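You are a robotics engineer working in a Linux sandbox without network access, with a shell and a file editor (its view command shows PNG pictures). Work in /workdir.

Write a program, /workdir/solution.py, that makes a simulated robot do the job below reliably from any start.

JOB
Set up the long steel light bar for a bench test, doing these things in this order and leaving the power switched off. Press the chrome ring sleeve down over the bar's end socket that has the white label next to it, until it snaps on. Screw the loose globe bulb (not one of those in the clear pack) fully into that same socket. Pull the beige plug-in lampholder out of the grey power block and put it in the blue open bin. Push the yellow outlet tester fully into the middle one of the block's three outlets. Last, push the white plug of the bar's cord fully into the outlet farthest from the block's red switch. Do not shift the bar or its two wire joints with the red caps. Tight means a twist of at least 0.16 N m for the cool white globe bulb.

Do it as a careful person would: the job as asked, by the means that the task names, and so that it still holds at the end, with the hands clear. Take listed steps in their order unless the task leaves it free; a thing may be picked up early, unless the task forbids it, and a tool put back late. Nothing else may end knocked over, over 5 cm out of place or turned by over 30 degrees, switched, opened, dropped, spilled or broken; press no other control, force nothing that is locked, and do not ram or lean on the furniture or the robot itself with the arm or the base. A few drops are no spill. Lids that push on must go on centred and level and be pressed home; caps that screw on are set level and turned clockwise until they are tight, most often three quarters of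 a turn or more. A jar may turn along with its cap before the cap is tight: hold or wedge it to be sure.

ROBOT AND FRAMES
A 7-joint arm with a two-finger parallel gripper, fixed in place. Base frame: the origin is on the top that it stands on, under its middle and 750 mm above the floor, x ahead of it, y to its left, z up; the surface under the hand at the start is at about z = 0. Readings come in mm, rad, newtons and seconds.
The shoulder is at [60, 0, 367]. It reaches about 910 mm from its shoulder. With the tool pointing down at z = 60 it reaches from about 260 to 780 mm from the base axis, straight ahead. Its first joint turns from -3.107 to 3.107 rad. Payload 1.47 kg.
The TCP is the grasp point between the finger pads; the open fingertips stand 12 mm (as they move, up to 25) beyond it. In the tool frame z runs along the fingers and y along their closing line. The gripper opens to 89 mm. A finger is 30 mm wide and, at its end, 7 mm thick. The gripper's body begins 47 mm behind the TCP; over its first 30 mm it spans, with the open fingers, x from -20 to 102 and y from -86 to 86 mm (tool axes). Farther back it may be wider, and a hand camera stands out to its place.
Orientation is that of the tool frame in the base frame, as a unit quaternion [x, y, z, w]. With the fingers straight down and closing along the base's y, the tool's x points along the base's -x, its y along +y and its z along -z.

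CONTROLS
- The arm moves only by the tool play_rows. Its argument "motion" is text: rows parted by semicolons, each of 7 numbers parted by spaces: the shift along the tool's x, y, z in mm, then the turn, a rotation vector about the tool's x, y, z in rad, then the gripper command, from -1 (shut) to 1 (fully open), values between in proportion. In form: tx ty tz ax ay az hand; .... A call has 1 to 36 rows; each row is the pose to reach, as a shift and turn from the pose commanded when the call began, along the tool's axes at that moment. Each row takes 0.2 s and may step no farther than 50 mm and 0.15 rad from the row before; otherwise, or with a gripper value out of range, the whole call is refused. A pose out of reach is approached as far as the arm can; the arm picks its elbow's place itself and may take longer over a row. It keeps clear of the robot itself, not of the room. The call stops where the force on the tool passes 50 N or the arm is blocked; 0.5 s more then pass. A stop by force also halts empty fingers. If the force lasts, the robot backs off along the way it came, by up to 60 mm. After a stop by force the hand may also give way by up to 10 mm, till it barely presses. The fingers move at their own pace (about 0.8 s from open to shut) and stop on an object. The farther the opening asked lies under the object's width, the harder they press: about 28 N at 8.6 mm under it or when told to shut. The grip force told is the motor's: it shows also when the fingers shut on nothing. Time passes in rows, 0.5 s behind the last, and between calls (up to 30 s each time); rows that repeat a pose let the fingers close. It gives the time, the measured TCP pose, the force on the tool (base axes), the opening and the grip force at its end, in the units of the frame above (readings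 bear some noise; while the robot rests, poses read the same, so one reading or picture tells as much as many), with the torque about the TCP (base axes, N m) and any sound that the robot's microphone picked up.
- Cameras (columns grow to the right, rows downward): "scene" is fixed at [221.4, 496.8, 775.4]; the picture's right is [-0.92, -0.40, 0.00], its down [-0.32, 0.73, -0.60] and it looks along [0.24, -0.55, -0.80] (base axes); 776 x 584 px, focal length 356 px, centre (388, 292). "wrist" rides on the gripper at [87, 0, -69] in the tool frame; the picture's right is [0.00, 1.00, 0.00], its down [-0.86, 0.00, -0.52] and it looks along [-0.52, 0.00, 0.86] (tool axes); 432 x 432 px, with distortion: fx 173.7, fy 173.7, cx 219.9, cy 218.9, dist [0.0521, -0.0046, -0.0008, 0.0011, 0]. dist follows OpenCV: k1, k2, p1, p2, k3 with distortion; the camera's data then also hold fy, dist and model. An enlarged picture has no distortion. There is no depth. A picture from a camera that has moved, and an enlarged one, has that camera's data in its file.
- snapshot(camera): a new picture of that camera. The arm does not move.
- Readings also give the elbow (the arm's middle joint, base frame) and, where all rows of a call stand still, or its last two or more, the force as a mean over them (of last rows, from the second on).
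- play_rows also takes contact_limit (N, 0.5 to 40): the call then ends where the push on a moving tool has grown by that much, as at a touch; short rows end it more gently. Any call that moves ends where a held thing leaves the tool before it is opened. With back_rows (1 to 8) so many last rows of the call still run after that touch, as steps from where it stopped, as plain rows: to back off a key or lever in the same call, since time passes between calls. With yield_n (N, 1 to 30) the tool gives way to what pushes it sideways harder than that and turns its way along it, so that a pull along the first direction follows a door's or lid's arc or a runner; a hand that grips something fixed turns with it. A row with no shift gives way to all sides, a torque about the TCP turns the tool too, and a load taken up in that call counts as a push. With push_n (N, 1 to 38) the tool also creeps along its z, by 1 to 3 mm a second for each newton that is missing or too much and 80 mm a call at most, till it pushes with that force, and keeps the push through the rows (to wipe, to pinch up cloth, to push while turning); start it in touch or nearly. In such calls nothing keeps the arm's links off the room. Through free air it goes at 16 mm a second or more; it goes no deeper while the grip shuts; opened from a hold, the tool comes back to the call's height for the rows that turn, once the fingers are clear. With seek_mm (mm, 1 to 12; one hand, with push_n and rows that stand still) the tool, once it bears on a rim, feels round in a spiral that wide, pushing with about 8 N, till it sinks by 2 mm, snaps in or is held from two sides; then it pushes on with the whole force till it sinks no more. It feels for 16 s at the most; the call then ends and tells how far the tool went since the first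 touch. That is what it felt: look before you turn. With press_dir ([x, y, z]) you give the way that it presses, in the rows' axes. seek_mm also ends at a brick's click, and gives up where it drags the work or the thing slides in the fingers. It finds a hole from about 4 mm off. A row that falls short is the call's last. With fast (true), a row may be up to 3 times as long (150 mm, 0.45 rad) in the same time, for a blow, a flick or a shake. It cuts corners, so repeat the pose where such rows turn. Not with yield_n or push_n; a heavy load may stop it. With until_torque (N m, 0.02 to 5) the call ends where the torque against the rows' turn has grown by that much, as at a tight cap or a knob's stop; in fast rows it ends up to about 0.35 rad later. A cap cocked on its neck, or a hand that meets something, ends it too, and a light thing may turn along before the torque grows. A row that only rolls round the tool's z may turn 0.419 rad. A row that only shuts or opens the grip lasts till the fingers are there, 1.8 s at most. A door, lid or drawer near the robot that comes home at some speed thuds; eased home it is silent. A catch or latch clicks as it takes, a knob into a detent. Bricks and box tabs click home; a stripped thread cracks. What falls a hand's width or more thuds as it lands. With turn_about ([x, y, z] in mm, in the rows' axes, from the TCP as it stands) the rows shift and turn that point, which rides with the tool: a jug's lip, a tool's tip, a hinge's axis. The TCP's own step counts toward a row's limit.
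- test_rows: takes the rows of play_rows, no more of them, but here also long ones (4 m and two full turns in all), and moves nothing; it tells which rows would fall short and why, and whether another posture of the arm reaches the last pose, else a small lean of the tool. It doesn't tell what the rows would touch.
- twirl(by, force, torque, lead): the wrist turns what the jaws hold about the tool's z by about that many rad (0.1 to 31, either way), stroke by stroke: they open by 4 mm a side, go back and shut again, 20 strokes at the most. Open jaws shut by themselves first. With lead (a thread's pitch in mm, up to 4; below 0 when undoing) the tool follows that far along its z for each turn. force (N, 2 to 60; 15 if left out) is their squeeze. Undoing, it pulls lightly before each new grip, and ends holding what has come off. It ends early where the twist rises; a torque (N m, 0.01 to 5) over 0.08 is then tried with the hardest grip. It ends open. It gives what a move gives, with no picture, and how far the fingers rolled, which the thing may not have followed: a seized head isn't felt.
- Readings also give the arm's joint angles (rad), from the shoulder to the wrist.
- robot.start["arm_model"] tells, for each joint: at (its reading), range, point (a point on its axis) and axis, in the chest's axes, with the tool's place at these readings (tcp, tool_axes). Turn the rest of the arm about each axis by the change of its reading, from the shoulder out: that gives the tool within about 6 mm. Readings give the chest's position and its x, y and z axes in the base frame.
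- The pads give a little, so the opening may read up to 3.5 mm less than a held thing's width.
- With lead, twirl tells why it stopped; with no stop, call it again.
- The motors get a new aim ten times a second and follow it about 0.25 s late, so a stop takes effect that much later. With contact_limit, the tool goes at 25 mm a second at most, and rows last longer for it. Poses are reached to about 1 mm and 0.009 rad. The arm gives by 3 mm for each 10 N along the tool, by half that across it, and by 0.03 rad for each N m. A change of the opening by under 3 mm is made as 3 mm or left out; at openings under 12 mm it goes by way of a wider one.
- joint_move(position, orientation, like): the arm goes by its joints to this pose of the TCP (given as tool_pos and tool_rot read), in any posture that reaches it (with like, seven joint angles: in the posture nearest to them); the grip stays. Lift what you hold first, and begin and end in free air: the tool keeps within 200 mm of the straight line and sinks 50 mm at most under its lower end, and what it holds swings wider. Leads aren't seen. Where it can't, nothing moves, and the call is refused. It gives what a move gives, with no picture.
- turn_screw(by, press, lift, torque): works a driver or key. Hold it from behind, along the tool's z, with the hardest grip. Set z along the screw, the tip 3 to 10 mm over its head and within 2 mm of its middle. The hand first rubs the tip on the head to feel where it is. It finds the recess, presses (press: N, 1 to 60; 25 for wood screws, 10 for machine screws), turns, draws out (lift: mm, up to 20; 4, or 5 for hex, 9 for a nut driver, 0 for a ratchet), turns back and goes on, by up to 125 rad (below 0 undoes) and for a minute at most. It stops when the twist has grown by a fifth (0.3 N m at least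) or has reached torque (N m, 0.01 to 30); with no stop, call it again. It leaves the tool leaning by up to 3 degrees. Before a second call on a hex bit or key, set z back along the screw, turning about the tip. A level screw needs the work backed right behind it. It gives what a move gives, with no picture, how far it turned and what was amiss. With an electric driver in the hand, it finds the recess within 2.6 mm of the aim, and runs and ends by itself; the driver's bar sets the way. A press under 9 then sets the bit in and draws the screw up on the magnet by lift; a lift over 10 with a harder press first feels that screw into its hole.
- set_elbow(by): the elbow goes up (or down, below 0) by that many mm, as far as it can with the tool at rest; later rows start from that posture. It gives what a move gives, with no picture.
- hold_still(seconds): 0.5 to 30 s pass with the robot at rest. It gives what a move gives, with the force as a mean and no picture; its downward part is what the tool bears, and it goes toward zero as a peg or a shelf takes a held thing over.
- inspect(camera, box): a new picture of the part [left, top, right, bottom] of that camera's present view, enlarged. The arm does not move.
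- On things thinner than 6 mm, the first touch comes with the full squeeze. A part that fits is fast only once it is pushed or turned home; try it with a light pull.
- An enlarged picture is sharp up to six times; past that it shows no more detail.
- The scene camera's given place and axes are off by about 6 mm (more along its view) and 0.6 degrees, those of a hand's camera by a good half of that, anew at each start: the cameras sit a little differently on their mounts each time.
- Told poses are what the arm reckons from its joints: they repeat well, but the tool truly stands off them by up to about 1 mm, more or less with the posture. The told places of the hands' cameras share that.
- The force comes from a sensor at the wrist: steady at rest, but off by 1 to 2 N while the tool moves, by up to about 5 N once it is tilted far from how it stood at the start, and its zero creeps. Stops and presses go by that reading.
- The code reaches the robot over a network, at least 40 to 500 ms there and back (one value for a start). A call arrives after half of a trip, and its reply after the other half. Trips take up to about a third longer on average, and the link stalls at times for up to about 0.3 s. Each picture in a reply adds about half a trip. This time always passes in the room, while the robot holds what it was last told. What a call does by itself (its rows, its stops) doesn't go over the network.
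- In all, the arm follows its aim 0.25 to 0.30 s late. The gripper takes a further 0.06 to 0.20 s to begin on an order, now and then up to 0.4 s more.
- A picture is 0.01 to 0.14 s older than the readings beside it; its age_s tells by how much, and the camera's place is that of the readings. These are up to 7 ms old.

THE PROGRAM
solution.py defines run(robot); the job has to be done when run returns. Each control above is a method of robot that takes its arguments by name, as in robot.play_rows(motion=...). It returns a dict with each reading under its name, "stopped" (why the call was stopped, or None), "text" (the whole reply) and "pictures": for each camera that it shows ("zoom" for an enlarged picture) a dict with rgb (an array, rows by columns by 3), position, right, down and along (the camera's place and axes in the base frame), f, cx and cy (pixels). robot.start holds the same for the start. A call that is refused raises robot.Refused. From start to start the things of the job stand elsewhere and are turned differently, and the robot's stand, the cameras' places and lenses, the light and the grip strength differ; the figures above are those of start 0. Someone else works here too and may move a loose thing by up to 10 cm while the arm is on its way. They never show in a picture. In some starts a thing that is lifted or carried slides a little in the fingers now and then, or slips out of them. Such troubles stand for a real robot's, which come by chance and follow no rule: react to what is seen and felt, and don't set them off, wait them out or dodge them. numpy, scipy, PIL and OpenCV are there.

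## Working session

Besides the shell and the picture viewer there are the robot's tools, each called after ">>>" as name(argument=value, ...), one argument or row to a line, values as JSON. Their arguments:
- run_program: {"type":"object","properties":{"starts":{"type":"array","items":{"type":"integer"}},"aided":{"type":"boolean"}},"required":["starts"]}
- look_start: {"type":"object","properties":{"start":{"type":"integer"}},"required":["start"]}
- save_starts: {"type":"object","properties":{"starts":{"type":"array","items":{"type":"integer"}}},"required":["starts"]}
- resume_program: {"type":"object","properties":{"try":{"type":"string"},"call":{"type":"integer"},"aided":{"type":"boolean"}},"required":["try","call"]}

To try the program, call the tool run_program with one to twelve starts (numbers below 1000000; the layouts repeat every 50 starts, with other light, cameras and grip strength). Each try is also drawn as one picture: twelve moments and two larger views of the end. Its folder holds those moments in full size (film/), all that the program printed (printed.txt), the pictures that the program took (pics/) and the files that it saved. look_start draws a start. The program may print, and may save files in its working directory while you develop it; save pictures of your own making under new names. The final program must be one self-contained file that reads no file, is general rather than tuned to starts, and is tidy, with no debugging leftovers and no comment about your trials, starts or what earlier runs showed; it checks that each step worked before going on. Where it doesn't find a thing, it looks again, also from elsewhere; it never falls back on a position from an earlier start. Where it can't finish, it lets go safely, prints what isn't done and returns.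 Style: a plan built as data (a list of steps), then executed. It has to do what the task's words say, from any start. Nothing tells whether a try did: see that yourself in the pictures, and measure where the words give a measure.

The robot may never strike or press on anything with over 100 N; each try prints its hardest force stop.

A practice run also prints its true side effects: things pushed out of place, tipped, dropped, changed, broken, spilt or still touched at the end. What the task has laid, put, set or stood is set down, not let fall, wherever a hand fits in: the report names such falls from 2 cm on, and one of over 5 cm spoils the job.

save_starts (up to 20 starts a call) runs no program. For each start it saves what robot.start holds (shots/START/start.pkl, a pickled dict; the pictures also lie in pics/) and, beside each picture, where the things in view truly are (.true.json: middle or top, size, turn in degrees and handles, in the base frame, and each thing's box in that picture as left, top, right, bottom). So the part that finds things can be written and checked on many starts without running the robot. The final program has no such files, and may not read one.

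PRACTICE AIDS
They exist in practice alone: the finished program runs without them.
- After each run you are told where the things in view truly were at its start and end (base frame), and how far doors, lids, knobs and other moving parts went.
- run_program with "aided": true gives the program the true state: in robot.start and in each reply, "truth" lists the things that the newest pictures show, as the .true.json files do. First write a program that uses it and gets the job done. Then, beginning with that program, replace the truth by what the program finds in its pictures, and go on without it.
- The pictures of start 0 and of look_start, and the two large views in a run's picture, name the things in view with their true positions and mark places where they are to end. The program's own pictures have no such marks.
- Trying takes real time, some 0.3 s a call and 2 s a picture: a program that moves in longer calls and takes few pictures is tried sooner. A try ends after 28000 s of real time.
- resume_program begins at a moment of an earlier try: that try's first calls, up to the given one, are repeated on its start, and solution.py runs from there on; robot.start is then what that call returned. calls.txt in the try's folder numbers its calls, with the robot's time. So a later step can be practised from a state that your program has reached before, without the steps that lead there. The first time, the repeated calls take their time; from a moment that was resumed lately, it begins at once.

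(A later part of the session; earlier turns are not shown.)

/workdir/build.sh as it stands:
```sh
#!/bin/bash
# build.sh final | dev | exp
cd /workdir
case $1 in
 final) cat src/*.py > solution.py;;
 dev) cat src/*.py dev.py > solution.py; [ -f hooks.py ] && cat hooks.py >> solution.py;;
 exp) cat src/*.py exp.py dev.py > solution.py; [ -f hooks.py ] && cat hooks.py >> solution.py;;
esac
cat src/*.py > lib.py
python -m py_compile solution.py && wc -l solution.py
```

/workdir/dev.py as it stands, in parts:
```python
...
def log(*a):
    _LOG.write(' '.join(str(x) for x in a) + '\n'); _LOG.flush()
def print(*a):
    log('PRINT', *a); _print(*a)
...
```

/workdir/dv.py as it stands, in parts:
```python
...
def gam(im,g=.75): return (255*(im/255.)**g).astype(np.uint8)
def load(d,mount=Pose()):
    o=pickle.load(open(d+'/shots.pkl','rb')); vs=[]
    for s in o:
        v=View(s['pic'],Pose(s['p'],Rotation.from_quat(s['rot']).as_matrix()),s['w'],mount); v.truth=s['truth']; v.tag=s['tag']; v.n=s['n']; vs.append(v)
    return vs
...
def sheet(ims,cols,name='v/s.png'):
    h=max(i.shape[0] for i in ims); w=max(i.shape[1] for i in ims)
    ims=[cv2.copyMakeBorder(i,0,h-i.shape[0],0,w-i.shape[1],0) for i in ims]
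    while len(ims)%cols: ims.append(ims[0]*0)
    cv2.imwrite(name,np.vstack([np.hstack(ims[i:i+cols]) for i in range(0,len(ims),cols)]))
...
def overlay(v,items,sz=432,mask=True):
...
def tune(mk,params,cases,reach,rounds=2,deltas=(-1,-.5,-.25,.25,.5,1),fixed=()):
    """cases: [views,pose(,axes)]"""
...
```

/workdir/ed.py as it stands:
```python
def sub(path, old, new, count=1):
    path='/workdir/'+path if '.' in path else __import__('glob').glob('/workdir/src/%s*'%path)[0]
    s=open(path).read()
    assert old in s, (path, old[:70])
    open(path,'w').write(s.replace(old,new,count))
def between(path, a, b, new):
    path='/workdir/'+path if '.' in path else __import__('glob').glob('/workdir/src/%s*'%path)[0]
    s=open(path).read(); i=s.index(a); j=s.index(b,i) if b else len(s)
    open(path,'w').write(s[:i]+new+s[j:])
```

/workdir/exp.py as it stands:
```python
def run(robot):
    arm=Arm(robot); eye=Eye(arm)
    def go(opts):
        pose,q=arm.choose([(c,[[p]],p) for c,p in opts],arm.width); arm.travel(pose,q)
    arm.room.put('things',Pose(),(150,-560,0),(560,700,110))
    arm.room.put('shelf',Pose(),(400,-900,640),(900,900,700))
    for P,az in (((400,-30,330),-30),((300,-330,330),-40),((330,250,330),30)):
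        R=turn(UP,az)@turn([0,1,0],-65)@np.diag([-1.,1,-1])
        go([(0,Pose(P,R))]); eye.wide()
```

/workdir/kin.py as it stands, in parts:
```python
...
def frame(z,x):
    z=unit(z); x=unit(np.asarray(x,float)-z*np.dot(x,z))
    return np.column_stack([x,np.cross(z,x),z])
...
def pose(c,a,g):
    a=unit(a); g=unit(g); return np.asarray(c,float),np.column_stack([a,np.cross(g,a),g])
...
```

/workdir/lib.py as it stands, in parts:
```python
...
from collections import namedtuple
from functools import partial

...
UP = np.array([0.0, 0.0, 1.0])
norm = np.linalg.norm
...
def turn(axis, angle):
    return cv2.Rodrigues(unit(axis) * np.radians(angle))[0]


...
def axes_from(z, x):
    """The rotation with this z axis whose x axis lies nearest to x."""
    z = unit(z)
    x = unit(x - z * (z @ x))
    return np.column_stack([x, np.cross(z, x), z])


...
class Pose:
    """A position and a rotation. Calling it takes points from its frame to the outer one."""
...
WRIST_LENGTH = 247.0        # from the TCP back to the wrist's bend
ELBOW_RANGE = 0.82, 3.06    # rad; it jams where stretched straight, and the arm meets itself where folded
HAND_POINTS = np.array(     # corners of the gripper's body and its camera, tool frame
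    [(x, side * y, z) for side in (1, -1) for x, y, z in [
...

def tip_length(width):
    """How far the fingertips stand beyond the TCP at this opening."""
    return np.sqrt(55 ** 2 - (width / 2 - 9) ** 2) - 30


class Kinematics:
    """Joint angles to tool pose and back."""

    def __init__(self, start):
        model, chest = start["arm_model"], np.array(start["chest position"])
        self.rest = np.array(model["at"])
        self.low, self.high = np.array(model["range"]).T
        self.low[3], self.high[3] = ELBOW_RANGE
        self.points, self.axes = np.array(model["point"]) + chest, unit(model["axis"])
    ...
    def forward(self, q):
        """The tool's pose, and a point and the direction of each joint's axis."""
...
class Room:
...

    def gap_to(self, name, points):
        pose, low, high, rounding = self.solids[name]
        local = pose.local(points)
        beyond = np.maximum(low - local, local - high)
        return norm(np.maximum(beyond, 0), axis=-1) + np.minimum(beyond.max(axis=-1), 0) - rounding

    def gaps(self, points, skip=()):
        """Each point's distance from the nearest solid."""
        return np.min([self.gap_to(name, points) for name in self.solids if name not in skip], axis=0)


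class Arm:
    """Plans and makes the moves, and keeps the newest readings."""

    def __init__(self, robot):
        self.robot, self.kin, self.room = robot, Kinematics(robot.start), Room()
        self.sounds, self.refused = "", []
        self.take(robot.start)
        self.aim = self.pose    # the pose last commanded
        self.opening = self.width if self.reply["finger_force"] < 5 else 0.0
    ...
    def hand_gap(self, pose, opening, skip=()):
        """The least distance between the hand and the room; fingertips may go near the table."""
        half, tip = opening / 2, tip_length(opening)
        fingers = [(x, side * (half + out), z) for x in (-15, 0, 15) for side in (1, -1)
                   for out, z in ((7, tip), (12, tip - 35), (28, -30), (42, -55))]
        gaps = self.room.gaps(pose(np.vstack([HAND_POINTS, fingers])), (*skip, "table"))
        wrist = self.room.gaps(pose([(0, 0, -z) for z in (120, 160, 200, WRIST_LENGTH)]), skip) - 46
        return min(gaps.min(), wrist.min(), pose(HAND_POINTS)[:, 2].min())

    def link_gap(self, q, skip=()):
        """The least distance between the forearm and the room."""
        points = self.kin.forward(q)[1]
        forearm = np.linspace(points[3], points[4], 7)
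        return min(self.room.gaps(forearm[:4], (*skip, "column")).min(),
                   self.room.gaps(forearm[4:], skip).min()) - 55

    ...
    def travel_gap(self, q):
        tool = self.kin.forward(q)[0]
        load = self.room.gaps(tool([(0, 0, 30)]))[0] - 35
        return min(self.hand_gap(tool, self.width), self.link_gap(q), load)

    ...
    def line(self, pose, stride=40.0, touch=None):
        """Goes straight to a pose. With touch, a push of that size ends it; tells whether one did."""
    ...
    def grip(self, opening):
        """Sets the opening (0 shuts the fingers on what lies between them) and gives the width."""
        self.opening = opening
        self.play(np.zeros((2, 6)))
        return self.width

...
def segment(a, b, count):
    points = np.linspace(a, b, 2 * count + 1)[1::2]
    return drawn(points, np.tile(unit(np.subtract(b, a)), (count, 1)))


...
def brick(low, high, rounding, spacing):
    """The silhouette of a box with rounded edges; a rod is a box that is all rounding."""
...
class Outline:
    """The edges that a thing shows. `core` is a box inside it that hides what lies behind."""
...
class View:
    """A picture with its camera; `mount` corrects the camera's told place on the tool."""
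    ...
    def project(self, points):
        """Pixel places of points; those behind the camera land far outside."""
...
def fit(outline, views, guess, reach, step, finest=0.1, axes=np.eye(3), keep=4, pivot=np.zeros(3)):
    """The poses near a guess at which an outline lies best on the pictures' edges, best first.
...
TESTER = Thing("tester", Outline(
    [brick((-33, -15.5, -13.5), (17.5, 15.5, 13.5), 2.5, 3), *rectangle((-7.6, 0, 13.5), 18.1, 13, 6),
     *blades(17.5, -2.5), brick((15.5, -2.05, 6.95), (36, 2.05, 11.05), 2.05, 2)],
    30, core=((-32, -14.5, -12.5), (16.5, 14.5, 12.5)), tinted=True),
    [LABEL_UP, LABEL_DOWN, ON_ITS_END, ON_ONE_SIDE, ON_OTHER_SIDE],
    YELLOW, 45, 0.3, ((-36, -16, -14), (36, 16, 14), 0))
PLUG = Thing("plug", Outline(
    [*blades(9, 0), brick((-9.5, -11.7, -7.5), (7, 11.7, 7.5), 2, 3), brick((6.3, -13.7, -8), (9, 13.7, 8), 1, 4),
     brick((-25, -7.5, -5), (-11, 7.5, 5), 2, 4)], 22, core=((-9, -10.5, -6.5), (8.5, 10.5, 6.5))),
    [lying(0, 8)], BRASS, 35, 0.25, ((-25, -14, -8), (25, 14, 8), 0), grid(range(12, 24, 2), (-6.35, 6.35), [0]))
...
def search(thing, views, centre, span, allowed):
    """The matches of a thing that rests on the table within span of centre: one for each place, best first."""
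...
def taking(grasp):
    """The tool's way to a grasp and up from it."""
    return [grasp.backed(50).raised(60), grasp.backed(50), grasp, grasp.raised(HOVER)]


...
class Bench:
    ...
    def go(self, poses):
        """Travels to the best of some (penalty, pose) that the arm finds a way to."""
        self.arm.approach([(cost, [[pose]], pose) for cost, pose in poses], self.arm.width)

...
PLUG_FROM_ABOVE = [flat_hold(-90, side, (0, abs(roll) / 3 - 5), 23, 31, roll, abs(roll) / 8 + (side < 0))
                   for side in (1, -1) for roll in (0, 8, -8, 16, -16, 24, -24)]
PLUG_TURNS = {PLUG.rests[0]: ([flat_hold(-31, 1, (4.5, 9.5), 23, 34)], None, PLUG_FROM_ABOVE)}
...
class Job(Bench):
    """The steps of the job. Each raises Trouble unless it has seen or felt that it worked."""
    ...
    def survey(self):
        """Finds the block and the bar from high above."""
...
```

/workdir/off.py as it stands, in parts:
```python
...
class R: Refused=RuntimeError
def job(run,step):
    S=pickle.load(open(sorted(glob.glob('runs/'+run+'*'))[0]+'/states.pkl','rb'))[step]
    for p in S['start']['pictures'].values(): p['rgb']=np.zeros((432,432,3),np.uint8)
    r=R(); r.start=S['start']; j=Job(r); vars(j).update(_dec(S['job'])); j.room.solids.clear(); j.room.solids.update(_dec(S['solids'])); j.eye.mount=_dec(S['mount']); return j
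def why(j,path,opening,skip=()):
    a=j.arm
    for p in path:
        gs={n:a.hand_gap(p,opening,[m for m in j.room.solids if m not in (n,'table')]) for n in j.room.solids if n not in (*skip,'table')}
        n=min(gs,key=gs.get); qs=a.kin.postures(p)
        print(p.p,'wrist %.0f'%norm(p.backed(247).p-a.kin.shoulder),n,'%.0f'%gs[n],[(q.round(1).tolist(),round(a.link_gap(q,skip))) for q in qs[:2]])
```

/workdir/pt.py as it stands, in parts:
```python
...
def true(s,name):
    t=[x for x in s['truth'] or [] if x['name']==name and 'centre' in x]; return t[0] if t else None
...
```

View /workdir/v/s.png

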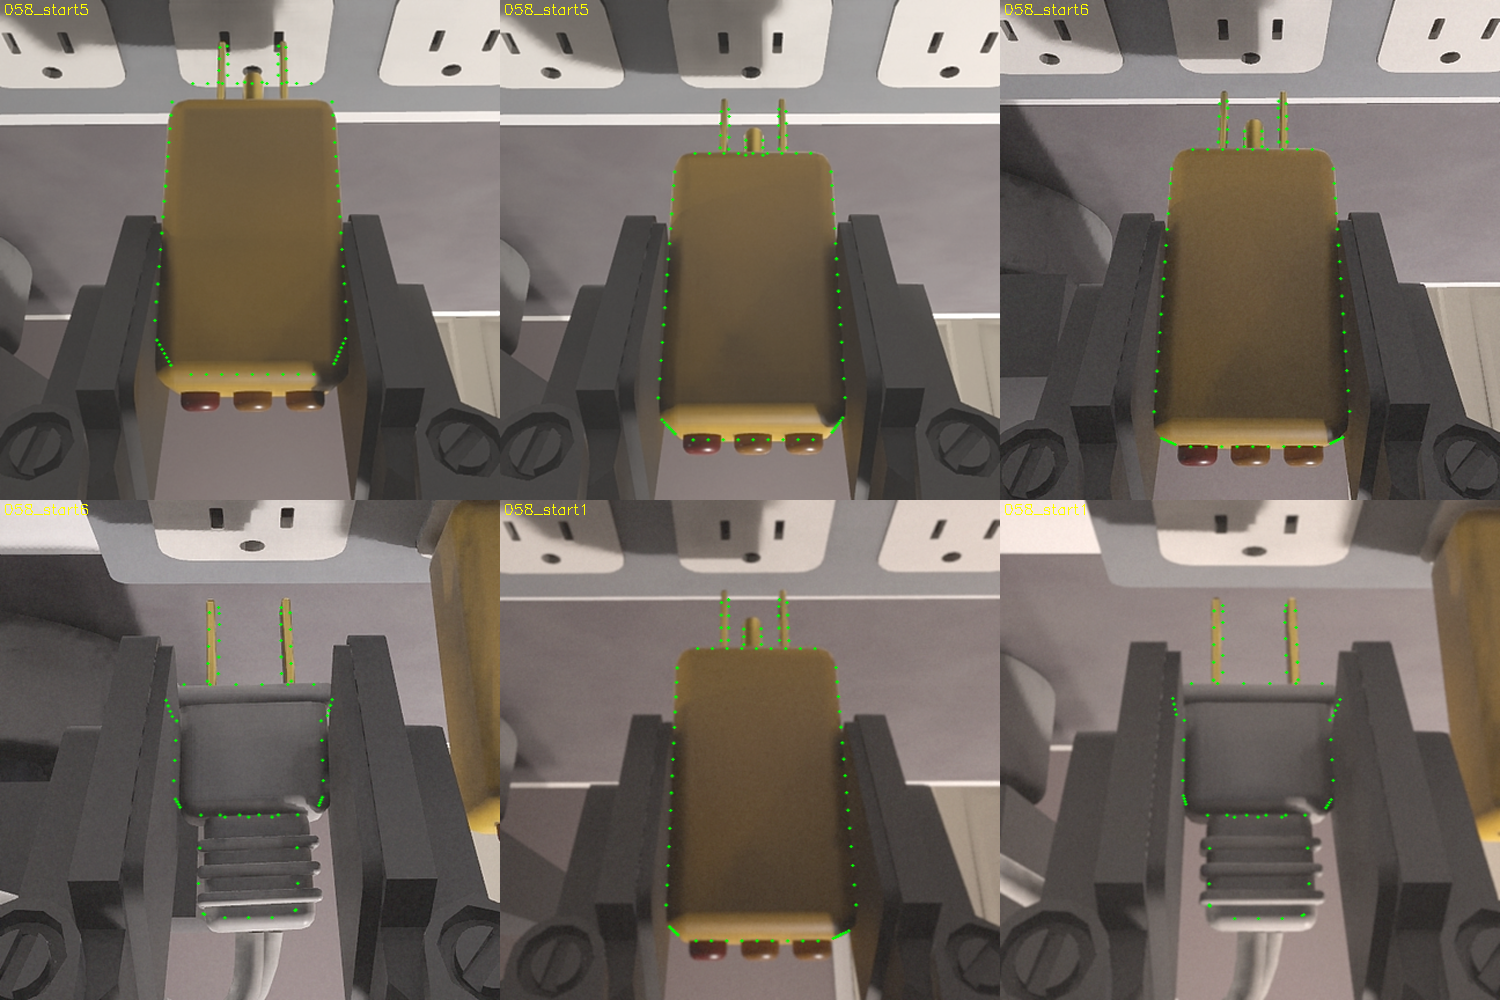

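```bash
cd /workdir && cat > held.py <<'E'
import pickle,glob,cv2,numpy as np,lib
from dv import *
NAMES=dict(TESTER='outlet tester',PLUG='extension cord plug')
def cases(name,runs='05[5-9]*'):
    out=[]
    for d in sorted(glob.glob('runs/'+runs)):
        try: o=pickle.load(open(d+'/shots.pkl','rb'))
        except Exception: continue
        for s in o:
            if 'follow_slide' in s['tag'] and 'outlet' in s['tag'] or 'tlet>line_up' in s['tag']:
                if not s['fits'] or s['fits'][0][0]!=name: continue
                v=View(s['pic'],Pose(s['p'],Rotation.from_quat(s['rot']).as_matrix()),s['w'],Pose(*s['mount'])); v.clear[:]=1
                t=[x for x in s['truth'] or [] if x['name']==NAMES[name] and 'centre' in x]
                if t: out.append((d[5:],v,Pose(*s['fits'][0][1:3]),np.array(t[0]['centre']),t[0].get('tilt')))
    return out
def tilt(p): return np.degrees(np.arctan2(p.R[0,0],-p.R[2,0]))
if __name__=='__main__':
  for name,off in (('TESTER',-1.5),('PLUG',0)):
    for d,v,g,c,tl in cases(name):
        O=getattr(lib,name).outline; up=axes_from(-UP,np.cross(UP,v.tool.R[:,1]))
        g=Pose(c-g.R@[off,0,0],g.R)
        a=fit(O,[v],g,(4,1,4,0,0,0),1.0,axes=up)[0]; b=fit(O,[v],g,(5,1,5,0,12,0),1.0,axes=up)[0]
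        print(name,d,'true tilt',tl,'straight %.2f'%a.score,a.pose.p-g.p,'tipped %.2f'%b.score,b.pose.p-g.p,'%.1f'%tilt(b.pose))
E
python held.py
```

```text
TESTER 055_start0 true tilt 0 straight 0.60 [-0.68  0.75  0.38] tipped 0.62 [-0.37  0.75  0.44] 2.0
TESTER 055_start2 true tilt 0 straight 0.56 [ 0.25 -0.81 -0.06] tipped 0.62 [ 0.19 -0.75  0.12] 2.8
TESTER 055_start9 true tilt 0 straight 0.66 [-0.5   1.19  0.06] tipped 0.67 [-0.57  1.19  0.  ] 1.4
TESTER 056_start16 true tilt 0 straight 0.62 [-1.12  0.32  0.25] tipped 0.62 [-1.12  0.32  0.19] 0.6
TESTER 056_start2 true tilt 0 straight 0.55 [ 0.81 -0.12  0.38] tipped 0.60 [ 0.88 -0.12  0.5 ] 2.2
TESTER 056_start9 true tilt 0 straight 0.68 [-0.    0.5   0.88] tipped 0.67 [-1.38  0.62 -0.25] 5.7
TESTER 058_start1 true tilt 0 straight 0.65 [-0.75 -0.06  0.38] tipped 0.65 [-0.75 -0.06  0.38] 0.0
TESTER 058_start2 true tilt 0 straight 0.60 [ 0.19 -0.12  0.31] tipped 0.62 [ 0.19 -0.12  0.25] 1.2
TESTER 058_start3 true tilt 0 straight 0.64 [-0.75 -0.19  0.31] tipped 0.64 [-0.69 -0.19  0.31] 0.4
TESTER 058_start4 true tilt 1 straight 0.54 [ 0.38 -1.19 -0.5 ] tipped 0.57 [ 0.31 -1.19 -0.44] 2.0
TESTER 058_start4 true tilt 1 straight 0.53 [ 0.37 -1.25  0.56] tipped 0.56 [ 0.5  -1.25  0.75] 2.1
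TESTER 058_start5 true tilt 5 straight 0.53 [ 0.   -0.5  -2.94] tipped 0.68 [ 1.   -0.5   1.44] 6.7
TESTER 058_start5 true tilt 0 straight 0.59 [ 0.69 -0.06  1.06] tipped 0.63 [-1.44  0.12 -0.62] 7.6
TESTER 058_start6 true tilt 1 straight 0.64 [-0.12 -0.5   0.94] tipped 0.64 [-0.19 -0.5   0.94] 0.3
TESTER 058_start7 true tilt 0 straight 0.62 [ 0.38 -1.5   0.94] tipped 0.66 [ 0.45 -1.5   0.88] 1.9
TESTER 058_start8 true tilt 0 straight 0.64 [ 0.81 -0.5   0.06] tipped 0.65 [ 0.63 -0.44  0.12] 1.7
PLUG 055_start0 true tilt 3 straight 0.38 [-1.69  0.88 -1.75] tipped 0.45 [-6.81  0.88 -3.88] 10.8
PLUG 055_start9 true tilt 2 straight 0.37 [-1.06 -0.19  1.88] tipped 0.45 [-0.75 -0.19  0.  ] -11.1
PLUG 056_start16 true tilt 1 straight 0.41 [-6.12  0.42 -1.81] tipped 0.46 [-6.18  0.42 -2.75] 11.3
PLUG 056_start9 true tilt 2 straight 0.36 [-5.    1.68 -2.  ] tipped 0.41 [-10.     0.98  -4.31] -9.5
PLUG 058_start1 true tilt 1 straight 0.47 [-6.25  0.5  -2.56] tipped 0.51 [-6.62  0.5  -2.62] 1.8
PLUG 058_start4 true tilt 1 straight 0.32 [-3.5   0.01 -2.  ] tipped 0.33 [-4.31  0.02 -2.  ] 4.9
PLUG 058_start6 true tilt 2 straight 0.37 [-5.    0.36 -1.25] tipped 0.39 [-5.06  0.3  -1.38] 1.5
PLUG 058_start8 true tilt 1 straight 0.44 [-4.81 -0.83 -1.56] tipped 0.51 [-5.93 -0.84 -2.19] 4.4
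```

```bash
cd /workdir && python - <<'E'
from held import *
ims=[]
for d,v,g,c,tl in cases('PLUG')[2:8]:
    im=overlay(v,[(PLUG.outline,Pose(c,g.R))],1000,False)[100:950,280:780].copy(); cv2.putText(im,d,(3,14),0,.5,(0,255,255)); ims.append(im)
sheet(ims[2:5],3)
E
```

```text
(no output)
```

View /workdir/v/s.png

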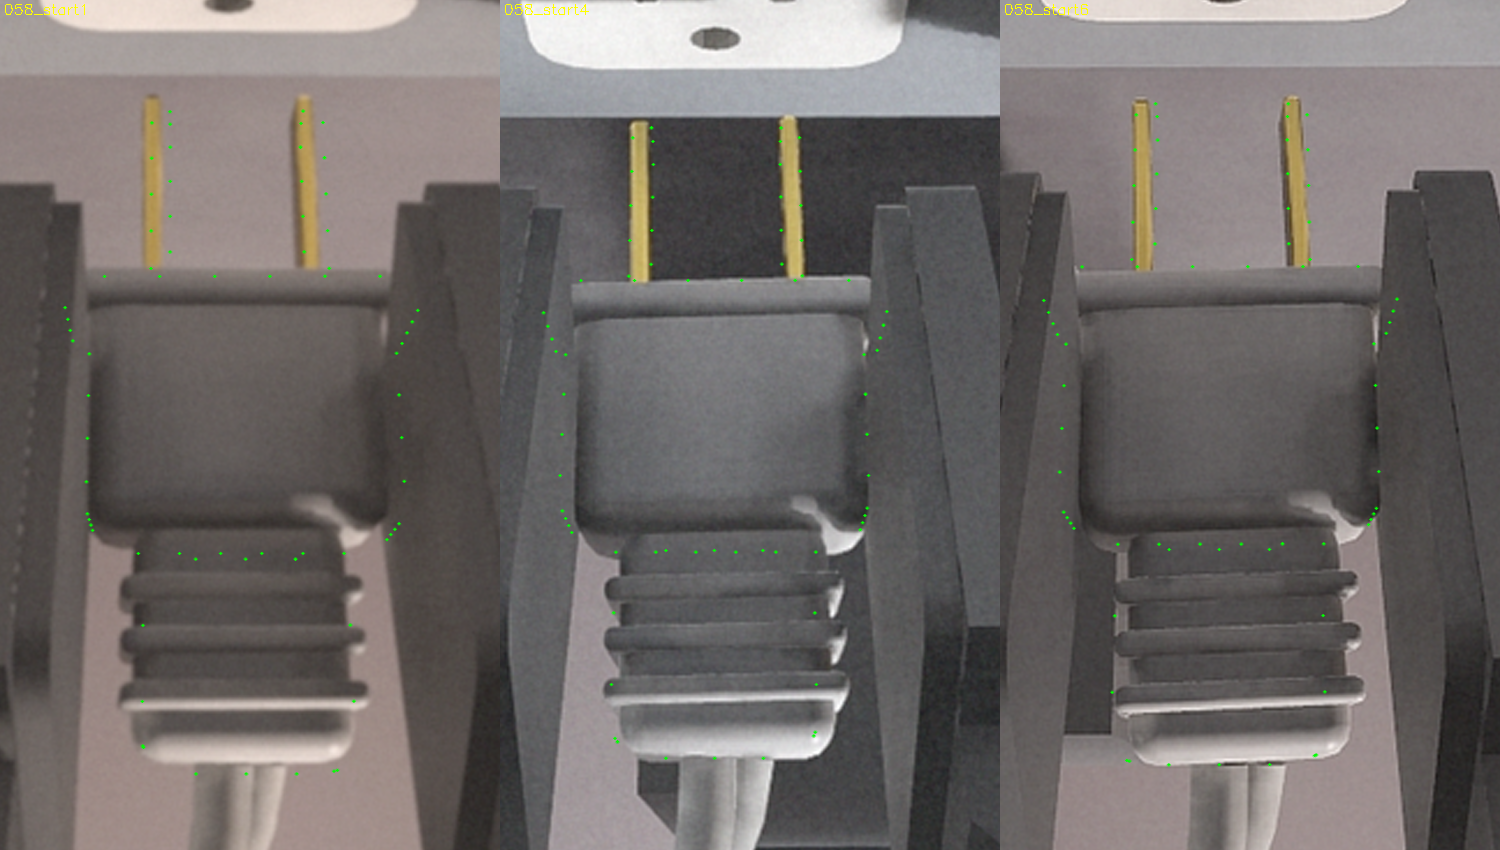

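```bash
cd /workdir && cat > held2.py <<'E'
from held import *
def mk(bt=.7,sp=6.35,fx=9,rx=6.3,bx=-9.3,ex=-25,by=11.2,tip=25,ribs=0):
    parts=[brick((9,y-bt,-3.2),(tip,y+bt,3.2),0.3,2) for y in (-sp,sp)]
    parts+=[segment((x,-w,z),(x,w,z),6) for x,w,z in ((fx,10,7.5),(rx,10,7.5),(bx,7,6.5),(ex,6,3))]
    parts+=[segment((-7,y,6),(5,y,6),4) for y in (-by,by)]
    return Outline(parts,22,core=((-9,-10.5,-6),(8.5,10.5,6)))
C=cases('PLUG')
def up(v): return axes_from(-UP,np.cross(UP,v.tool.R[:,1]))
cs=[[[v],Pose(c,g.R),up(v)] for d,v,g,c,tl in C]
P=tune(mk,dict(bt=.7,fx=9,rx=6.3,bx=-9.3,ex=-25,by=11.2,tip=25),cs,(0,1,1,2,0,2),rounds=2,deltas=(-1,-.5,-.2,-.1,.1,.2,.5,1))
O=mk(**P)
for d,v,g,c,tl in C:
    g=Pose(c,g.R)
    a=fit(O,[v],g,(12,1,12,0,0,0),1.5,axes=up(v),keep=8)[0]; b=fit(O,[v],g,(12,1,12,0,15,0),1.5,axes=up(v),keep=8)[0]
    print(d,'true tilt',tl,'straight %.2f'%a.score,a.pose.p-g.p,'tipped %.2f'%b.score,b.pose.p-g.p,'%.1f'%tilt(b.pose))
E
python held2.py
```

```text
start 0.615
0.742 {'bt': 0.6, 'fx': 8.5, 'rx': 6.8, 'bx': -9.3, 'ex': -24, 'by': 10.2, 'tip': 24}
0.774 {'bt': 0.6, 'fx': 8.5, 'rx': 6.6, 'bx': -9.5, 'ex': -23.5, 'by': 10.2, 'tip': 24}
055_start0 true tilt 3 straight 0.73 [-0.56  0.84 -0.38] tipped 0.73 [-0.19  0.84 -0.19] -0.4
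055_start9 true tilt 2 straight 0.76 [-0.75 -0.28 -0.28] tipped 0.78 [ 1.97 -0.19  1.41] -7.1
056_start16 true tilt 1 straight 0.79 [-0.37  0.38 -0.38] tipped 0.80 [-0.75  0.38 -0.47] 0.3
056_start9 true tilt 2 straight 0.70 [ 0.37  1.97 -0.19] tipped 0.71 [1.12 1.88 0.84] -7.5
058_start1 true tilt 1 straight 0.80 [ 0.75  0.75 -0.84] tipped 0.80 [ 0.56  0.75 -0.84] -0.2
058_start4 true tilt 1 straight 0.69 [ 1.87 -0.01  0.09] tipped 0.71 [ 1.78 -0.01  0.  ] 1.6
058_start6 true tilt 2 straight 0.70 [ 0.09  0.28 -0.19] tipped 0.69 [0.56 0.28 0.  ] -1.6
058_start8 true tilt 1 straight 0.79 [ 0.19 -0.84 -0.09] tipped 0.79 [ 0.19 -0.84  0.  ] -0.9
```

```bash
cd /workdir && grep -E "^#" runs/058_start3/log.txt | tail -14 | head -7 | cut -c1-220; python - <<'E'
from off import *
import re
j=job('058_start3',10); a=j.arm
print({k:(v[0].p) for k,v in j.room.solids.items() if k in('post','boom','lamp','plug')}, j.room.solids['boom'][0].R[:,2], j.room.solids['boom'][2])
l=[x for x in open('runs/058_start3/log.txt') if x.startswith('#')][-1]
q=np.array(eval(re.search(r'q (\[.*?\])',l).group(1))); print(q)
a.q=q; a.pose=a.kin.forward(q)[0]; a.width=60
print(a.travel_gap(q),a.link_gap(q),a.hand_gap(a.pose,60))
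why(j,[a.pose],60)
pts=a.kin.forward(q)[1]; fa=np.linspace(pts[3],pts[4],7)
print({n:j.room.gap_to(n,fa).min().round() for n in j.room.solids if j.room.gap_to(n,fa).min()<150}, fa)
E
```

```text
#366 play_ pay_out>line t592 [ 72.9 295.   46.7] F [ 0.   0.1 -0.1] M [0.02, -0.05, 0.0] w 4.9 q [1.49, 0.28, 0.01, 2.83, -0.11, 0.03, -0.48] 
#367 play_ pay_out>line t594 [ 82.9 337.8  57.1] F [ 0.2 -0.2 -0.2] M [0.03, -0.01, 0.01] w 4.9 q [1.52, 0.3, -0.01, 2.7, 0.03, 0.14, -0.25] 
#368 play_ pay_out>line t595 [ 89.8 382.9  57. ] F [ 0.  -0.3 -0.7] M [0.04, -0.04, 0.01] w 4.9 q [1.53, 0.38, -0.03, 2.54, 0.06, 0.23, -0.14] 
#369 play_ pay_out>line t597 [ 95.8 428.   56.6] F [-0.5  0.2 -0.2] M [-0.04, -0.06, 0.01] w 4.9 q [1.54, 0.46, -0.04, 2.38, 0.08, 0.31, -0.07] 
#370 play_ pay_out>line t598 [107.1 473.3  56.4] F [ 0.2 -0.5  0.2] M [0.08, -0.02, 0.01] w 4.9 q [1.54, 0.55, -0.06, 2.2, 0.09, 0.39, 0.0] 
#371 play_ pay_out>line t600 [120.  518.7  57.1] F [-0.4 -0.2 -0.1] M [0.03, -0.03, 0.01] w 4.9 q [1.57, 0.65, -0.11, 2.01, 0.13, 0.5, 0.03] 
#372 play_ pay_out>line t603 [123.4 569.7  57.6] F [-0.4 -0.4 -0.2] M [0.06, -0.06, 0.0] w 4.9 q [1.56, 0.77, -0.11, 1.78, 0.13, 0.61, 0.1] 
{'post': array([-105. ,  170. ,  656.1]), 'boom': array([-105. ,  170. ,  656.1]), 'lamp': array([ 239.9 , -245.71,    0.  ]), 'plug': array([435.16, 297.88,   8.  ])} [ 0.7   0.71 -0.09] [  0.     0.   461.85]
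[ 1.57  0.69 -0.13  1.53  0.1   0.93  0.13]
13.369459561440124 13.369459561440124 107.97526455022154
[124.32 618.6  169.62] wrist 624 lamp 108 [([1.5, 0.7, -0.0, 1.5, -0.0, 0.9, 0.2], 17)]
{'boom': np.float64(68.0)} [[ 67.18 226.62 559.99]
 [ 74.56 279.53 536.07]
 [ 81.94 332.44 512.16]
 [ 89.31 385.35 488.24]
 [ 96.69 438.26 464.33]
 [104.07 491.17 440.41]
 [111.44 544.08 416.49]]
```

```bash
cd /workdir && ls shots | sort -n | tr '\n' ' '; python - <<'E'
import glob,json,pickle,numpy as np,collections
R=collections.defaultdict(list)
for s in sorted(int(x.split('/')[1]) for x in glob.glob('shots/*')):
    T={}
    for f in glob.glob(f'shots/{s}/pics/*.true.json'):
        j=json.load(open(f)); j=j if isinstance(j,list) else j.get('things',j)
        for t in j:
            if 'centre' in t: T[t['name']]=np.array(t['centre'])
    ref={'fourth lampholder':(279,203),'middle bench outlet':(240,-245),'voltage pen':(335,-250),'mounting crossbar':(375,210),'vanity light bar':(257,419)}
    d=[T[k][:2]-v for k,v in ref.items() if k in T]
    cam=pickle.load(open(f'shots/{s}/start.pkl','rb'))['pictures']['scene']['position']
    R[tuple((np.median(d,axis=0)/5).round()*5) if d else None].append((s,np.round(cam).astype(int).tolist()))
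for k,v in R.items(): print(k,len(v),v[:9])
E
python - <<'E'
from off import *
j=job('058_start7',8); a=j.arm
p=Pose([71,270.7,8],turn(UP,-2))
for h in PLUG_FROM_ABOVE[:3]: why(j,taking(p@h.pose)[1:3],31)
print(j.room.solids['stand'][1:3])
E
```

```text
0 1 2 3 4 5 6 7 8 9 10 11 12 13 14 15 16 17 18 19 20 21 22 23 24 25 26 27 28 29 30 31 32 33 34 (np.float64(0.0), np.float64(0.0)) 15 [(0, [221, 497, 775]), (1, [220, 645, 616]), (3, [220, 496, 616]), (5, [50, 645, 617]), (13, [50, 646, 616]), (15, [218, 496, 616]), (19, [221, 496, 616]), (20, [50, 496, 616]), (21, [53, 647, 616])]
(np.float64(0.0), np.float64(400.0)) 4 [(2, [221, 648, 615]), (4, [222, -496, 617]), (12, [398, 648, 775]), (17, [55, 647, 611])]
(np.float64(0.0), np.float64(50.0)) 10 [(6, [222, 647, 615]), (8, [222, 497, 615]), (10, [51, 646, 776]), (11, [52, 646, 616]), (14, [52, 497, 616]), (18, [397, 648, 775]), (23, [218, 645, 617]), (27, [50, 646, 616]), (30, [221, 497, 615])]
(np.float64(0.0), np.float64(-50.0)) 2 [(7, [220, 496, 616]), (31, [53, 498, 776])]
(np.float64(-50.0), np.float64(50.0)) 2 [(9, [222, 498, 615]), (24, [52, 498, 615])]
(np.float64(-50.0), np.float64(0.0)) 2 [(16, [221, 646, 616]), (26, [51, 645, 617])]
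[ 71.   270.7   77.94] wrist 274 stand 12 [([1.5, 0.1, -0.0, 2.9, -0.0, 0.1, 1.6], 35)]
[ 71.   270.7   27.94] wrist 286 stand -5 [([1.5, 0.4, 0.0, 2.9, -0.0, -0.1, 1.6], 36), ([1.6, 0.4, 0.2, 2.8, 0.9, -0.1, 0.9], 23)]
[ 70.65 260.6   79.9 ] wrist 230 stand 4 [([1.8, 0.1, 0.1, 2.9, 1.6, -0.1, 0.3], 23), ([1.2, 0.1, -0.0, 2.9, -1.6, -0.1, 2.8], 51)]
[ 70.89 267.56  30.39] wrist 251 stand -16 [([1.5, 0.4, 0.0, 3.0, -0.0, -0.4, 1.6], 30), ([1.2, 0.4, 0.1, 2.6, -2.5, 0.0, -2.5], 65)]
[ 71.35 280.8   79.9 ] wrist 318 stand 28 [([1.5, 0.1, -0.0, 2.8, -0.0, 0.4, 1.6], 68)]
[ 71.11 273.84  30.39] wrist 322 stand 6 [([1.5, 0.3, -0.0, 2.8, -0.0, 0.2, 1.6], 39)]
(array([-145., -218.,    0.]), array([135., 218., 100.]))
```

```bash
cd /workdir && cat > hooks.py <<'E'
def _run(robot):
    job = Job(robot); job.survey(); arm = job.arm
    c = robot.start['pictures']['scene']; along, down, right = (np.array(c[k]) for k in ('along', 'down', 'right'))
    out = []
    for x, ws in ((along, (0, 31, 60, 88.9)), (right, (31,))):
        pose = Pose(np.array(c['position']) + 450 * along + 80 * down, axes_from(down, x))
        job.go([(0, pose)])
        for w in ws:
            arm.grip(w)
            r = robot.inspect(camera='scene', box=[388 - 130, 292 - 170, 388 + 130, 292 + 110])
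            out.append((r['pictures']['zoom'], arm.pose.p, arm.pose.R, arm.width))
    _pickle.dump(out, open('hand.pkl', 'wb'))
E
./build.sh dev
```

```text
1767 solution.py
```

>>> run_program(
  starts=[0],
  aided=true,
)

```text
start 0: the program ran to its end; ended at 27 s after 22 calls; force stops 0; side effects: none; picture: runs/059_start0/film.png
truly, at the start (base frame, mm): fourth lampholder middle [279.0, 203.0, 17.0], turned to 0.0 degrees (shut -2.0, open 2.0); plug-in lampholder middle [240.0, -295.0, 53.0], turned -90.0 degrees; parts bin top [442.0, -271.0, 4.0], turned -6.0 degrees; outlet tester middle [328.0, -91.0, 14.0], turned -107.0 degrees; middle bench outlet middle [240.0, -245.0, 31.0], turned -90.0 degrees; extension cord plug middle [71.0, 320.0, 8.0], turned -91.0 degrees; left bench outlet middle [240.0, -195.0, 31.0], turned -90.0 degrees; test button middle [250.0, -334.0, 42.0], slid to -0.0 (shut 0.0, open 3.0); battery cap middle [325.0, -177.0, 10.0], turned 99.0 degrees; voltage pen middle [335.0, -250.0, 9.0], turned 99.0 degrees; reset button middle [230.0, -334.0, 42.0], slid to -0.0 (shut 0.0, open 3.0); parts bin middle [442.0, -271.0, 38.0], turned -6.0 degrees; power block switch middle [240.0, -392.0, 44.0], turned to -12.0 degrees (shut -12.0, open 12.0); dimmer knob middle [240.0, -463.0, 47.0], turned to 135.0 degrees (shut -135.0, open 135.0); cool white globe bulb middle [440.0, 50.0, 50.0], turned -90.0 degrees; cross screwdriver middle [345.0, -475.0, 15.0], turned -84.0 degrees
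truly, at the end (base frame, mm): fourth lampholder middle [279.0, 203.0, 17.0], turned to 0.0 degrees (shut -2.0, open 2.0); plug-in lampholder middle [240.0, -295.0, 53.0], turned -90.0 degrees; parts bin top [442.0, -271.0, 4.0], turned -6.0 degrees; outlet tester middle [328.0, -91.0, 14.0], turned -107.0 degrees; middle bench outlet middle [240.0, -245.0, 31.0], turned -90.0 degrees; extension cord plug middle [71.0, 320.0, 8.0], turned -91.0 degrees; left bench outlet middle [240.0, -195.0, 31.0], turned -90.0 degrees; desk lamp shade middle [382.0, 556.0, 403.0], turned to -0.0 degrees (shut 0.0, open 30.0); desk lamp button middle [377.0, 579.0, 463.0], slid to -0.0 (shut 0.0, open 4.0); packed mirror middle [623.0, 357.0, 280.0], turned -90.0 degrees; black lead middle [251.0, 362.0, 34.0]; white lead middle [244.0, 366.0, 30.0]; third lampholder middle [264.0, 347.0, 17.0], turned to 0.0 degrees (shut -2.0, open 2.0); live cord tail middle [197.0, 351.0, 3.0]; vanity light bar middle [257.0, 420.0, 10.0], turned -84.0 degrees; split cord end middle [188.0, 288.0, 2.0], turned -90.0 degrees
truly, parts that move: fourth lampholder turns from -2 (shut) to 2 (open) degrees: 0 at the start, 0 to 0 on the way, 0 at the end; test button slides from 0 (shut) to 3 (open) mm: -0 at the start, -0 to -0 on the way, -0 at the end; reset button slides from 0 (shut) to 3 (open) mm: -0 at the start, -0 to -0 on the way, -0 at the end; power block switch turns from -12 (shut) to 12 (open) degrees: -12 at the start, -12 to -12 on the way, -12 at the end; dimmer knob turns from -135 (shut) to 135 (open) degrees: 135 at the start, 135 to 135 on the way, 135 at the end; third lampholder turns from -2 (shut) to 2 (open) degrees: 0 at the start, 0 to 0 on the way, 0 at the end; desk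 lamp shade turns from 0 (shut) to 30 (open) degrees: -0 at the start, -0 to -0 on the way, -0 at the end; desk lamp button slides from 0 (shut) to 4 (open) mm: -0 at the start, -0 to -0 on the way, -0 at the end
```

```bash
cd /workdir && cat > hm.py <<'E'
import pickle,cv2,numpy as np,lib
from dv import *
ims=[]
for pic,p,R,w in pickle.load(open('runs/059_start0/hand.pkl','rb')):
    T=Pose(p,R); v=View(pic,T,w,Pose())
    side=abs(R[:,0]@pic['along'])<.5
    k=1.8; zs=np.arange(-270,40,1/k); us=np.arange(-125,125,1/k) if side else np.arange(-100,100,1/k)
    Z,U=np.meshgrid(zs,us,indexing='ij')
    P=np.dstack([U,0*U,Z] if side else [0*U,U,Z])
    im=cv2.remap(np.ascontiguousarray(gam(v.rgb,.5)[...,::-1]),v.project(T(P)).astype(np.float32),None,cv2.INTER_LINEAR)
    for z in range(-260,40,20): cv2.line(im,(0,int((z-zs[0])*k)),(im.shape[1],int((z-zs[0])*k)),(0,120,0),1); cv2.putText(im,str(z),(0,int((z-zs[0])*k)),0,.35,(0,255,255))
    for u in range(-120,121,20): cv2.line(im,(int((u-us[0])*k),0),(int((u-us[0])*k),im.shape[0]),(0,120,0),1); cv2.putText(im,str(u),(int((u-us[0])*k)-8,10),0,.3,(0,255,255))
    ims.append(im)
sheet(ims,3)
E
python hm.py
```

```text
(no output)
```

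View /workdir/v/s.png

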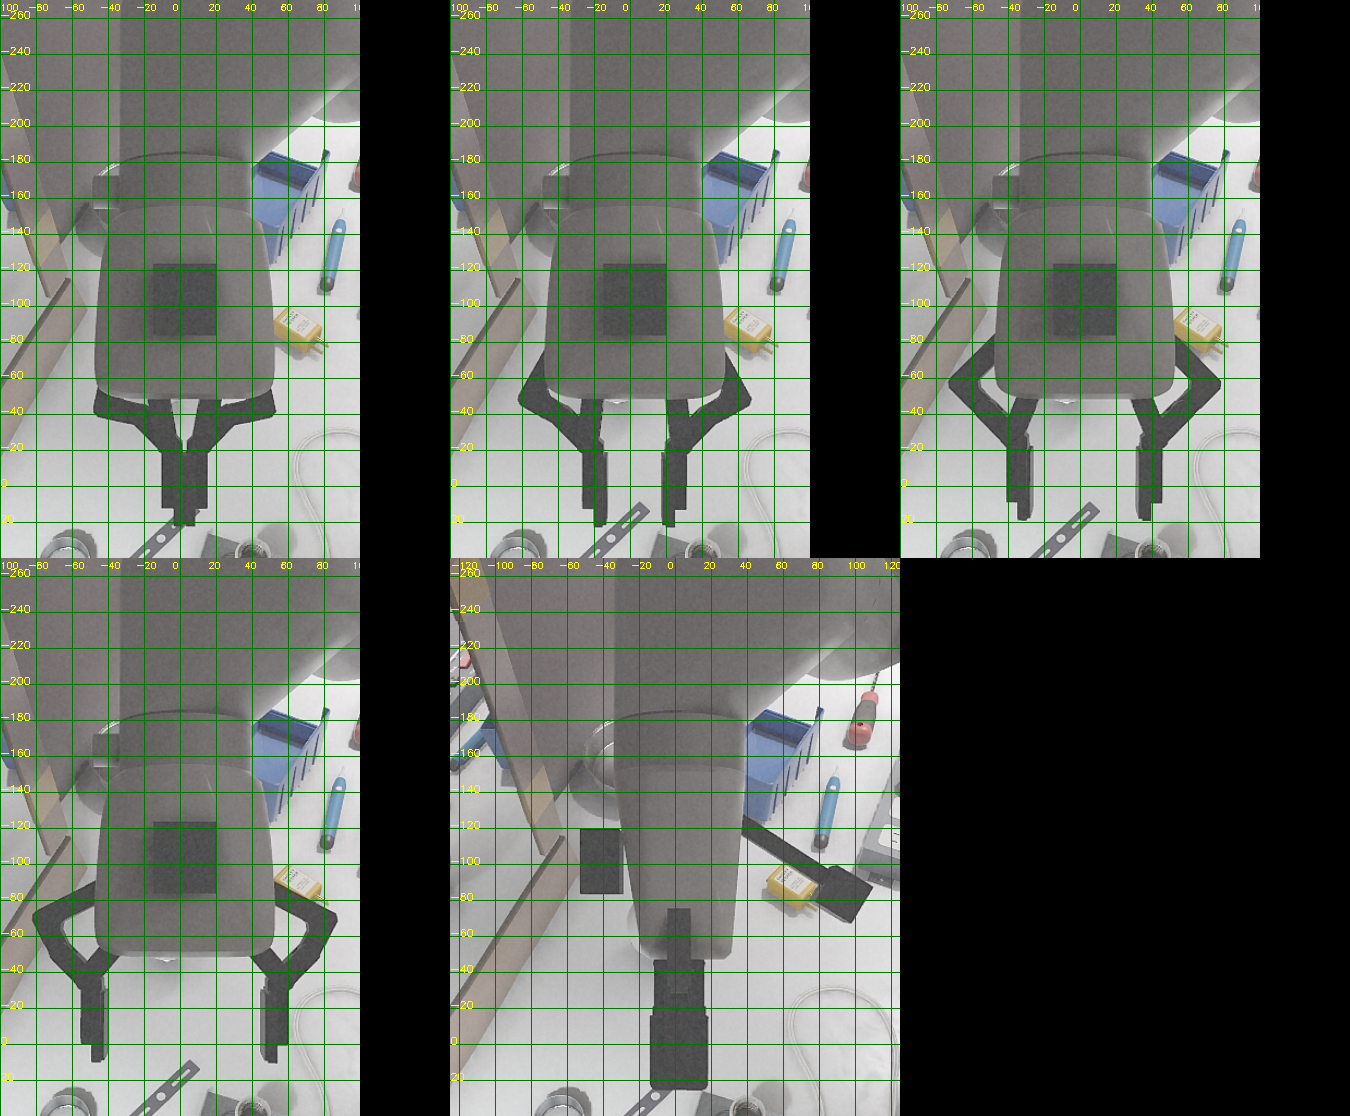

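```bash
cd /workdir && rm hooks.py && cat ed.py && python - <<'E'
from ed import *
between(2,'HAND_POINTS = np.array(','def tip_length','\n\n')
sub(2,'''class Kinematics:''','''@lru_cache(maxsize=None)
def hand_points(opening):
    """Points along the edges of the fingers, their links, the gripper's body and the camera, in the tool frame."""
    half, tip, knuckle = opening / 2, tip_length(opening), (52 + 0.39 * opening, -42 - 0.3 * opening)
    edges = [[(x, half + 7, tip), (x, half + 13, tip - 10), (x, half + 13, tip - 43)] for x in (-16, 0, 16)]
    edges += [[(x, half + 13, tip - 43), (x, *knuckle), (x, 50, -90)] for x in (-7, 7)]
    edges += [[(-33, 45, -150), (-20, 50, -48), (30, 50, -48), (37, 45, -150)], [(0, 50, -48), (0, 52, -170)],
              [(-20, 15, -48), (-57, 18, -83), (-57, 18, -120)],
              [(30, 15, -48), (80, 21, -76), (98, 21, -65), (110, 21, -87), (90, 21, -101), (37, 15, -128)]]
    points = np.vstack([np.linspace(a, b, int(norm(np.subtract(b, a)) / 25) + 2)
                        for edge in edges for a, b in zip(edge, edge[1:])])
    return np.unique(np.vstack([points, points * (1, -1, 1)]), axis=0)


class Kinematics:''')
between(2,'        half, tip = opening / 2, tip_length(opening)\n        fingers = [','    def link_gap','''        points = hand_points(round(opening))
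        gaps = self.room.gaps(pose(points), (*skip, "table"))
        wrist = self.room.gaps(pose([(0, 0, -z) for z in (160, 190, 220, WRIST_LENGTH)]), skip) - 44
        return min(gaps.min(), wrist.min(), pose(points[points[:, 2] < -35])[:, 2].min())

''')
between(2,'    def gap_to(self','class Arm:','''    def gap_to(self, name, points):
        """Each point's distance from one solid."""
        return self.gaps(points, skip=set(self.solids) - {name})

    def gaps(self, points, skip=()):
        """Each point's distance from the nearest solid."""
        poses, low, high, rounding = zip(*(solid for name, solid in self.solids.items() if name not in skip))
        local = (np.atleast_2d(points) - np.array([[pose.p] for pose in poses])) @ np.array([pose.R for pose in poses])
        beyond = np.maximum(np.array(low)[:, None] - local, local - np.array(high)[:, None])
        gaps = norm(np.maximum(beyond, 0), axis=2) + np.minimum(beyond.max(axis=2), 0)
        return (gaps - np.array(rounding)[:, None]).min(axis=0).reshape(np.shape(points)[:-1])


''')
sub(1,'from functools import partial','from functools import lru_cache, partial')
E
./build.sh dev; python - <<'E'
from off import *
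j=job('058_start2',10); a=j.arm
print(hand_points(30).shape)
p=Pose([409,699.2,8],turn(UP,101)); h=PLUG_TURNS[PLUG.rests[0]][0][0]
why(j,taking(p@h.pose),34,['plug'])
t=time.time()
for i in range(200): a.hand_gap(p,30)
print((time.time()-t)/200)
E
```

```text
def sub(path, old, new, count=1):
    path='/workdir/'+path if '.' in path else __import__('glob').glob('/workdir/src/%s*'%path)[0]
    s=open(path).read()
    assert old in s, (path, old[:70])
    open(path,'w').write(s.replace(old,new,count))
def between(path, a, b, new):
    path='/workdir/'+path if '.' in path else __import__('glob').glob('/workdir/src/%s*'%path)[0]
    s=open(path).read(); i=s.index(a); j=s.index(b,i) if b else len(s)
    open(path,'w').write(s[:i]+new+s[j:])
1755 solution.pyTraceback (most recent call last):
  File "<stdin>", line 2, in <module>
  File "/workdir/ed.py", line 7, in between
    path='/workdir/'+path if '.' in path else __import__('glob').glob('/workdir/src/%s*'%path)[0]
                             ^^^^^^^^^^^
TypeError: argument of type 'int' is not iterable
Traceback (most recent call last):
  File "<stdin>", line 3, in <module>
NameError: name 'hand_points' is not defined
```

```bash
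cd /workdir && sed -i "s/if '\.' in path/if '.' in str(path)/" ed.py && python - <<'E'
from ed import *
between(2,'HAND_POINTS = np.array(','def tip_length','\n\n')
sub(2,'''class Kinematics:''','''@lru_cache(maxsize=None)
def hand_points(opening):
    """Points along the edges of the fingers, their links, the gripper's body and the camera, in the tool frame."""
    half, tip, knuckle = opening / 2, tip_length(opening), (52 + 0.39 * opening, -42 - 0.3 * opening)
    edges = [[(x, half + 7, tip), (x, half + 13, tip - 10), (x, half + 13, tip - 43)] for x in (-16, 0, 16)]
    edges += [[(x, half + 13, tip - 43), (x, *knuckle), (x, 50, -90)] for x in (-7, 7)]
    edges += [[(-33, 45, -150), (-20, 50, -48), (30, 50, -48), (37, 45, -150)], [(0, 50, -48), (0, 52, -170)],
              [(-20, 15, -48), (-57, 18, -83), (-57, 18, -120)],
              [(30, 15, -48), (80, 21, -76), (98, 21, -65), (110, 21, -87), (90, 21, -101), (37, 15, -128)]]
    points = np.vstack([np.linspace(a, b, int(norm(np.subtract(b, a)) / 25) + 2)
                        for edge in edges for a, b in zip(edge, edge[1:])])
    return np.unique(np.vstack([points, points * (1, -1, 1)]), axis=0)


class Kinematics:''')
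between(2,'        half, tip = opening / 2, tip_length(opening)\n        fingers = [','    def link_gap','''        points = hand_points(round(opening))
        gaps = self.room.gaps(pose(points), (*skip, "table"))
        wrist = self.room.gaps(pose([(0, 0, -z) for z in (160, 190, 220, WRIST_LENGTH)]), skip) - 44
        return min(gaps.min(), wrist.min(), pose(points[points[:, 2] < -35])[:, 2].min())

''')
between(2,'    def gap_to(self','class Arm:','''    def gap_to(self, name, points):
        """Each point's distance from one solid."""
        return self.gaps(points, skip=set(self.solids) - {name})

    def gaps(self, points, skip=()):
        """Each point's distance from the nearest solid."""
        poses, low, high, rounding = zip(*(solid for name, solid in self.solids.items() if name not in skip))
        local = (np.atleast_2d(points) - np.array([[pose.p] for pose in poses])) @ np.array([pose.R for pose in poses])
        beyond = np.maximum(np.array(low)[:, None] - local, local - np.array(high)[:, None])
        gaps = norm(np.maximum(beyond, 0), axis=2) + np.minimum(beyond.max(axis=2), 0)
        return (gaps - np.array(rounding)[:, None]).min(axis=0).reshape(np.shape(points)[:-1])


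''')
sub(1,'from functools import partial','from functools import lru_cache, partial')
E
./build.sh dev; python - <<'E'
from off import *
j=job('058_start2',10); a=j.arm
print(hand_points(30).shape)
p=Pose([409,699.2,8],turn(UP,101)); h=PLUG_TURNS[PLUG.rests[0]][0][0]
why(j,taking(p@h.pose),34,['plug'])
t=time.time()
for i in range(200): a.hand_gap(p,30)
print((time.time()-t)/200)
E
```

```text
1765 solution.py
(118, 3)
[420.4  640.56 116.1 ] wrist 603 bulb 66 [([0.9, 1.0, 0.0, 1.4, 1.7, 0.7, -2.3], 121)]
[420.4  640.56  56.1 ] wrist 618 bulb 46 [([0.9, 1.1, 0.1, 1.3, 1.7, 0.7, -2.3], 118)]
[412.22 682.63  30.35] wrist 651 column 24 [([0.9, 1.3, 0.1, 1.1, 1.7, 0.6, -2.2], 104)]
[412.22 682.63 100.35] wrist 632 bulb 50 [([1.0, 1.1, 0.0, 1.2, 1.6, 0.6, -2.2], 133)]
0.00026549458503723146
```

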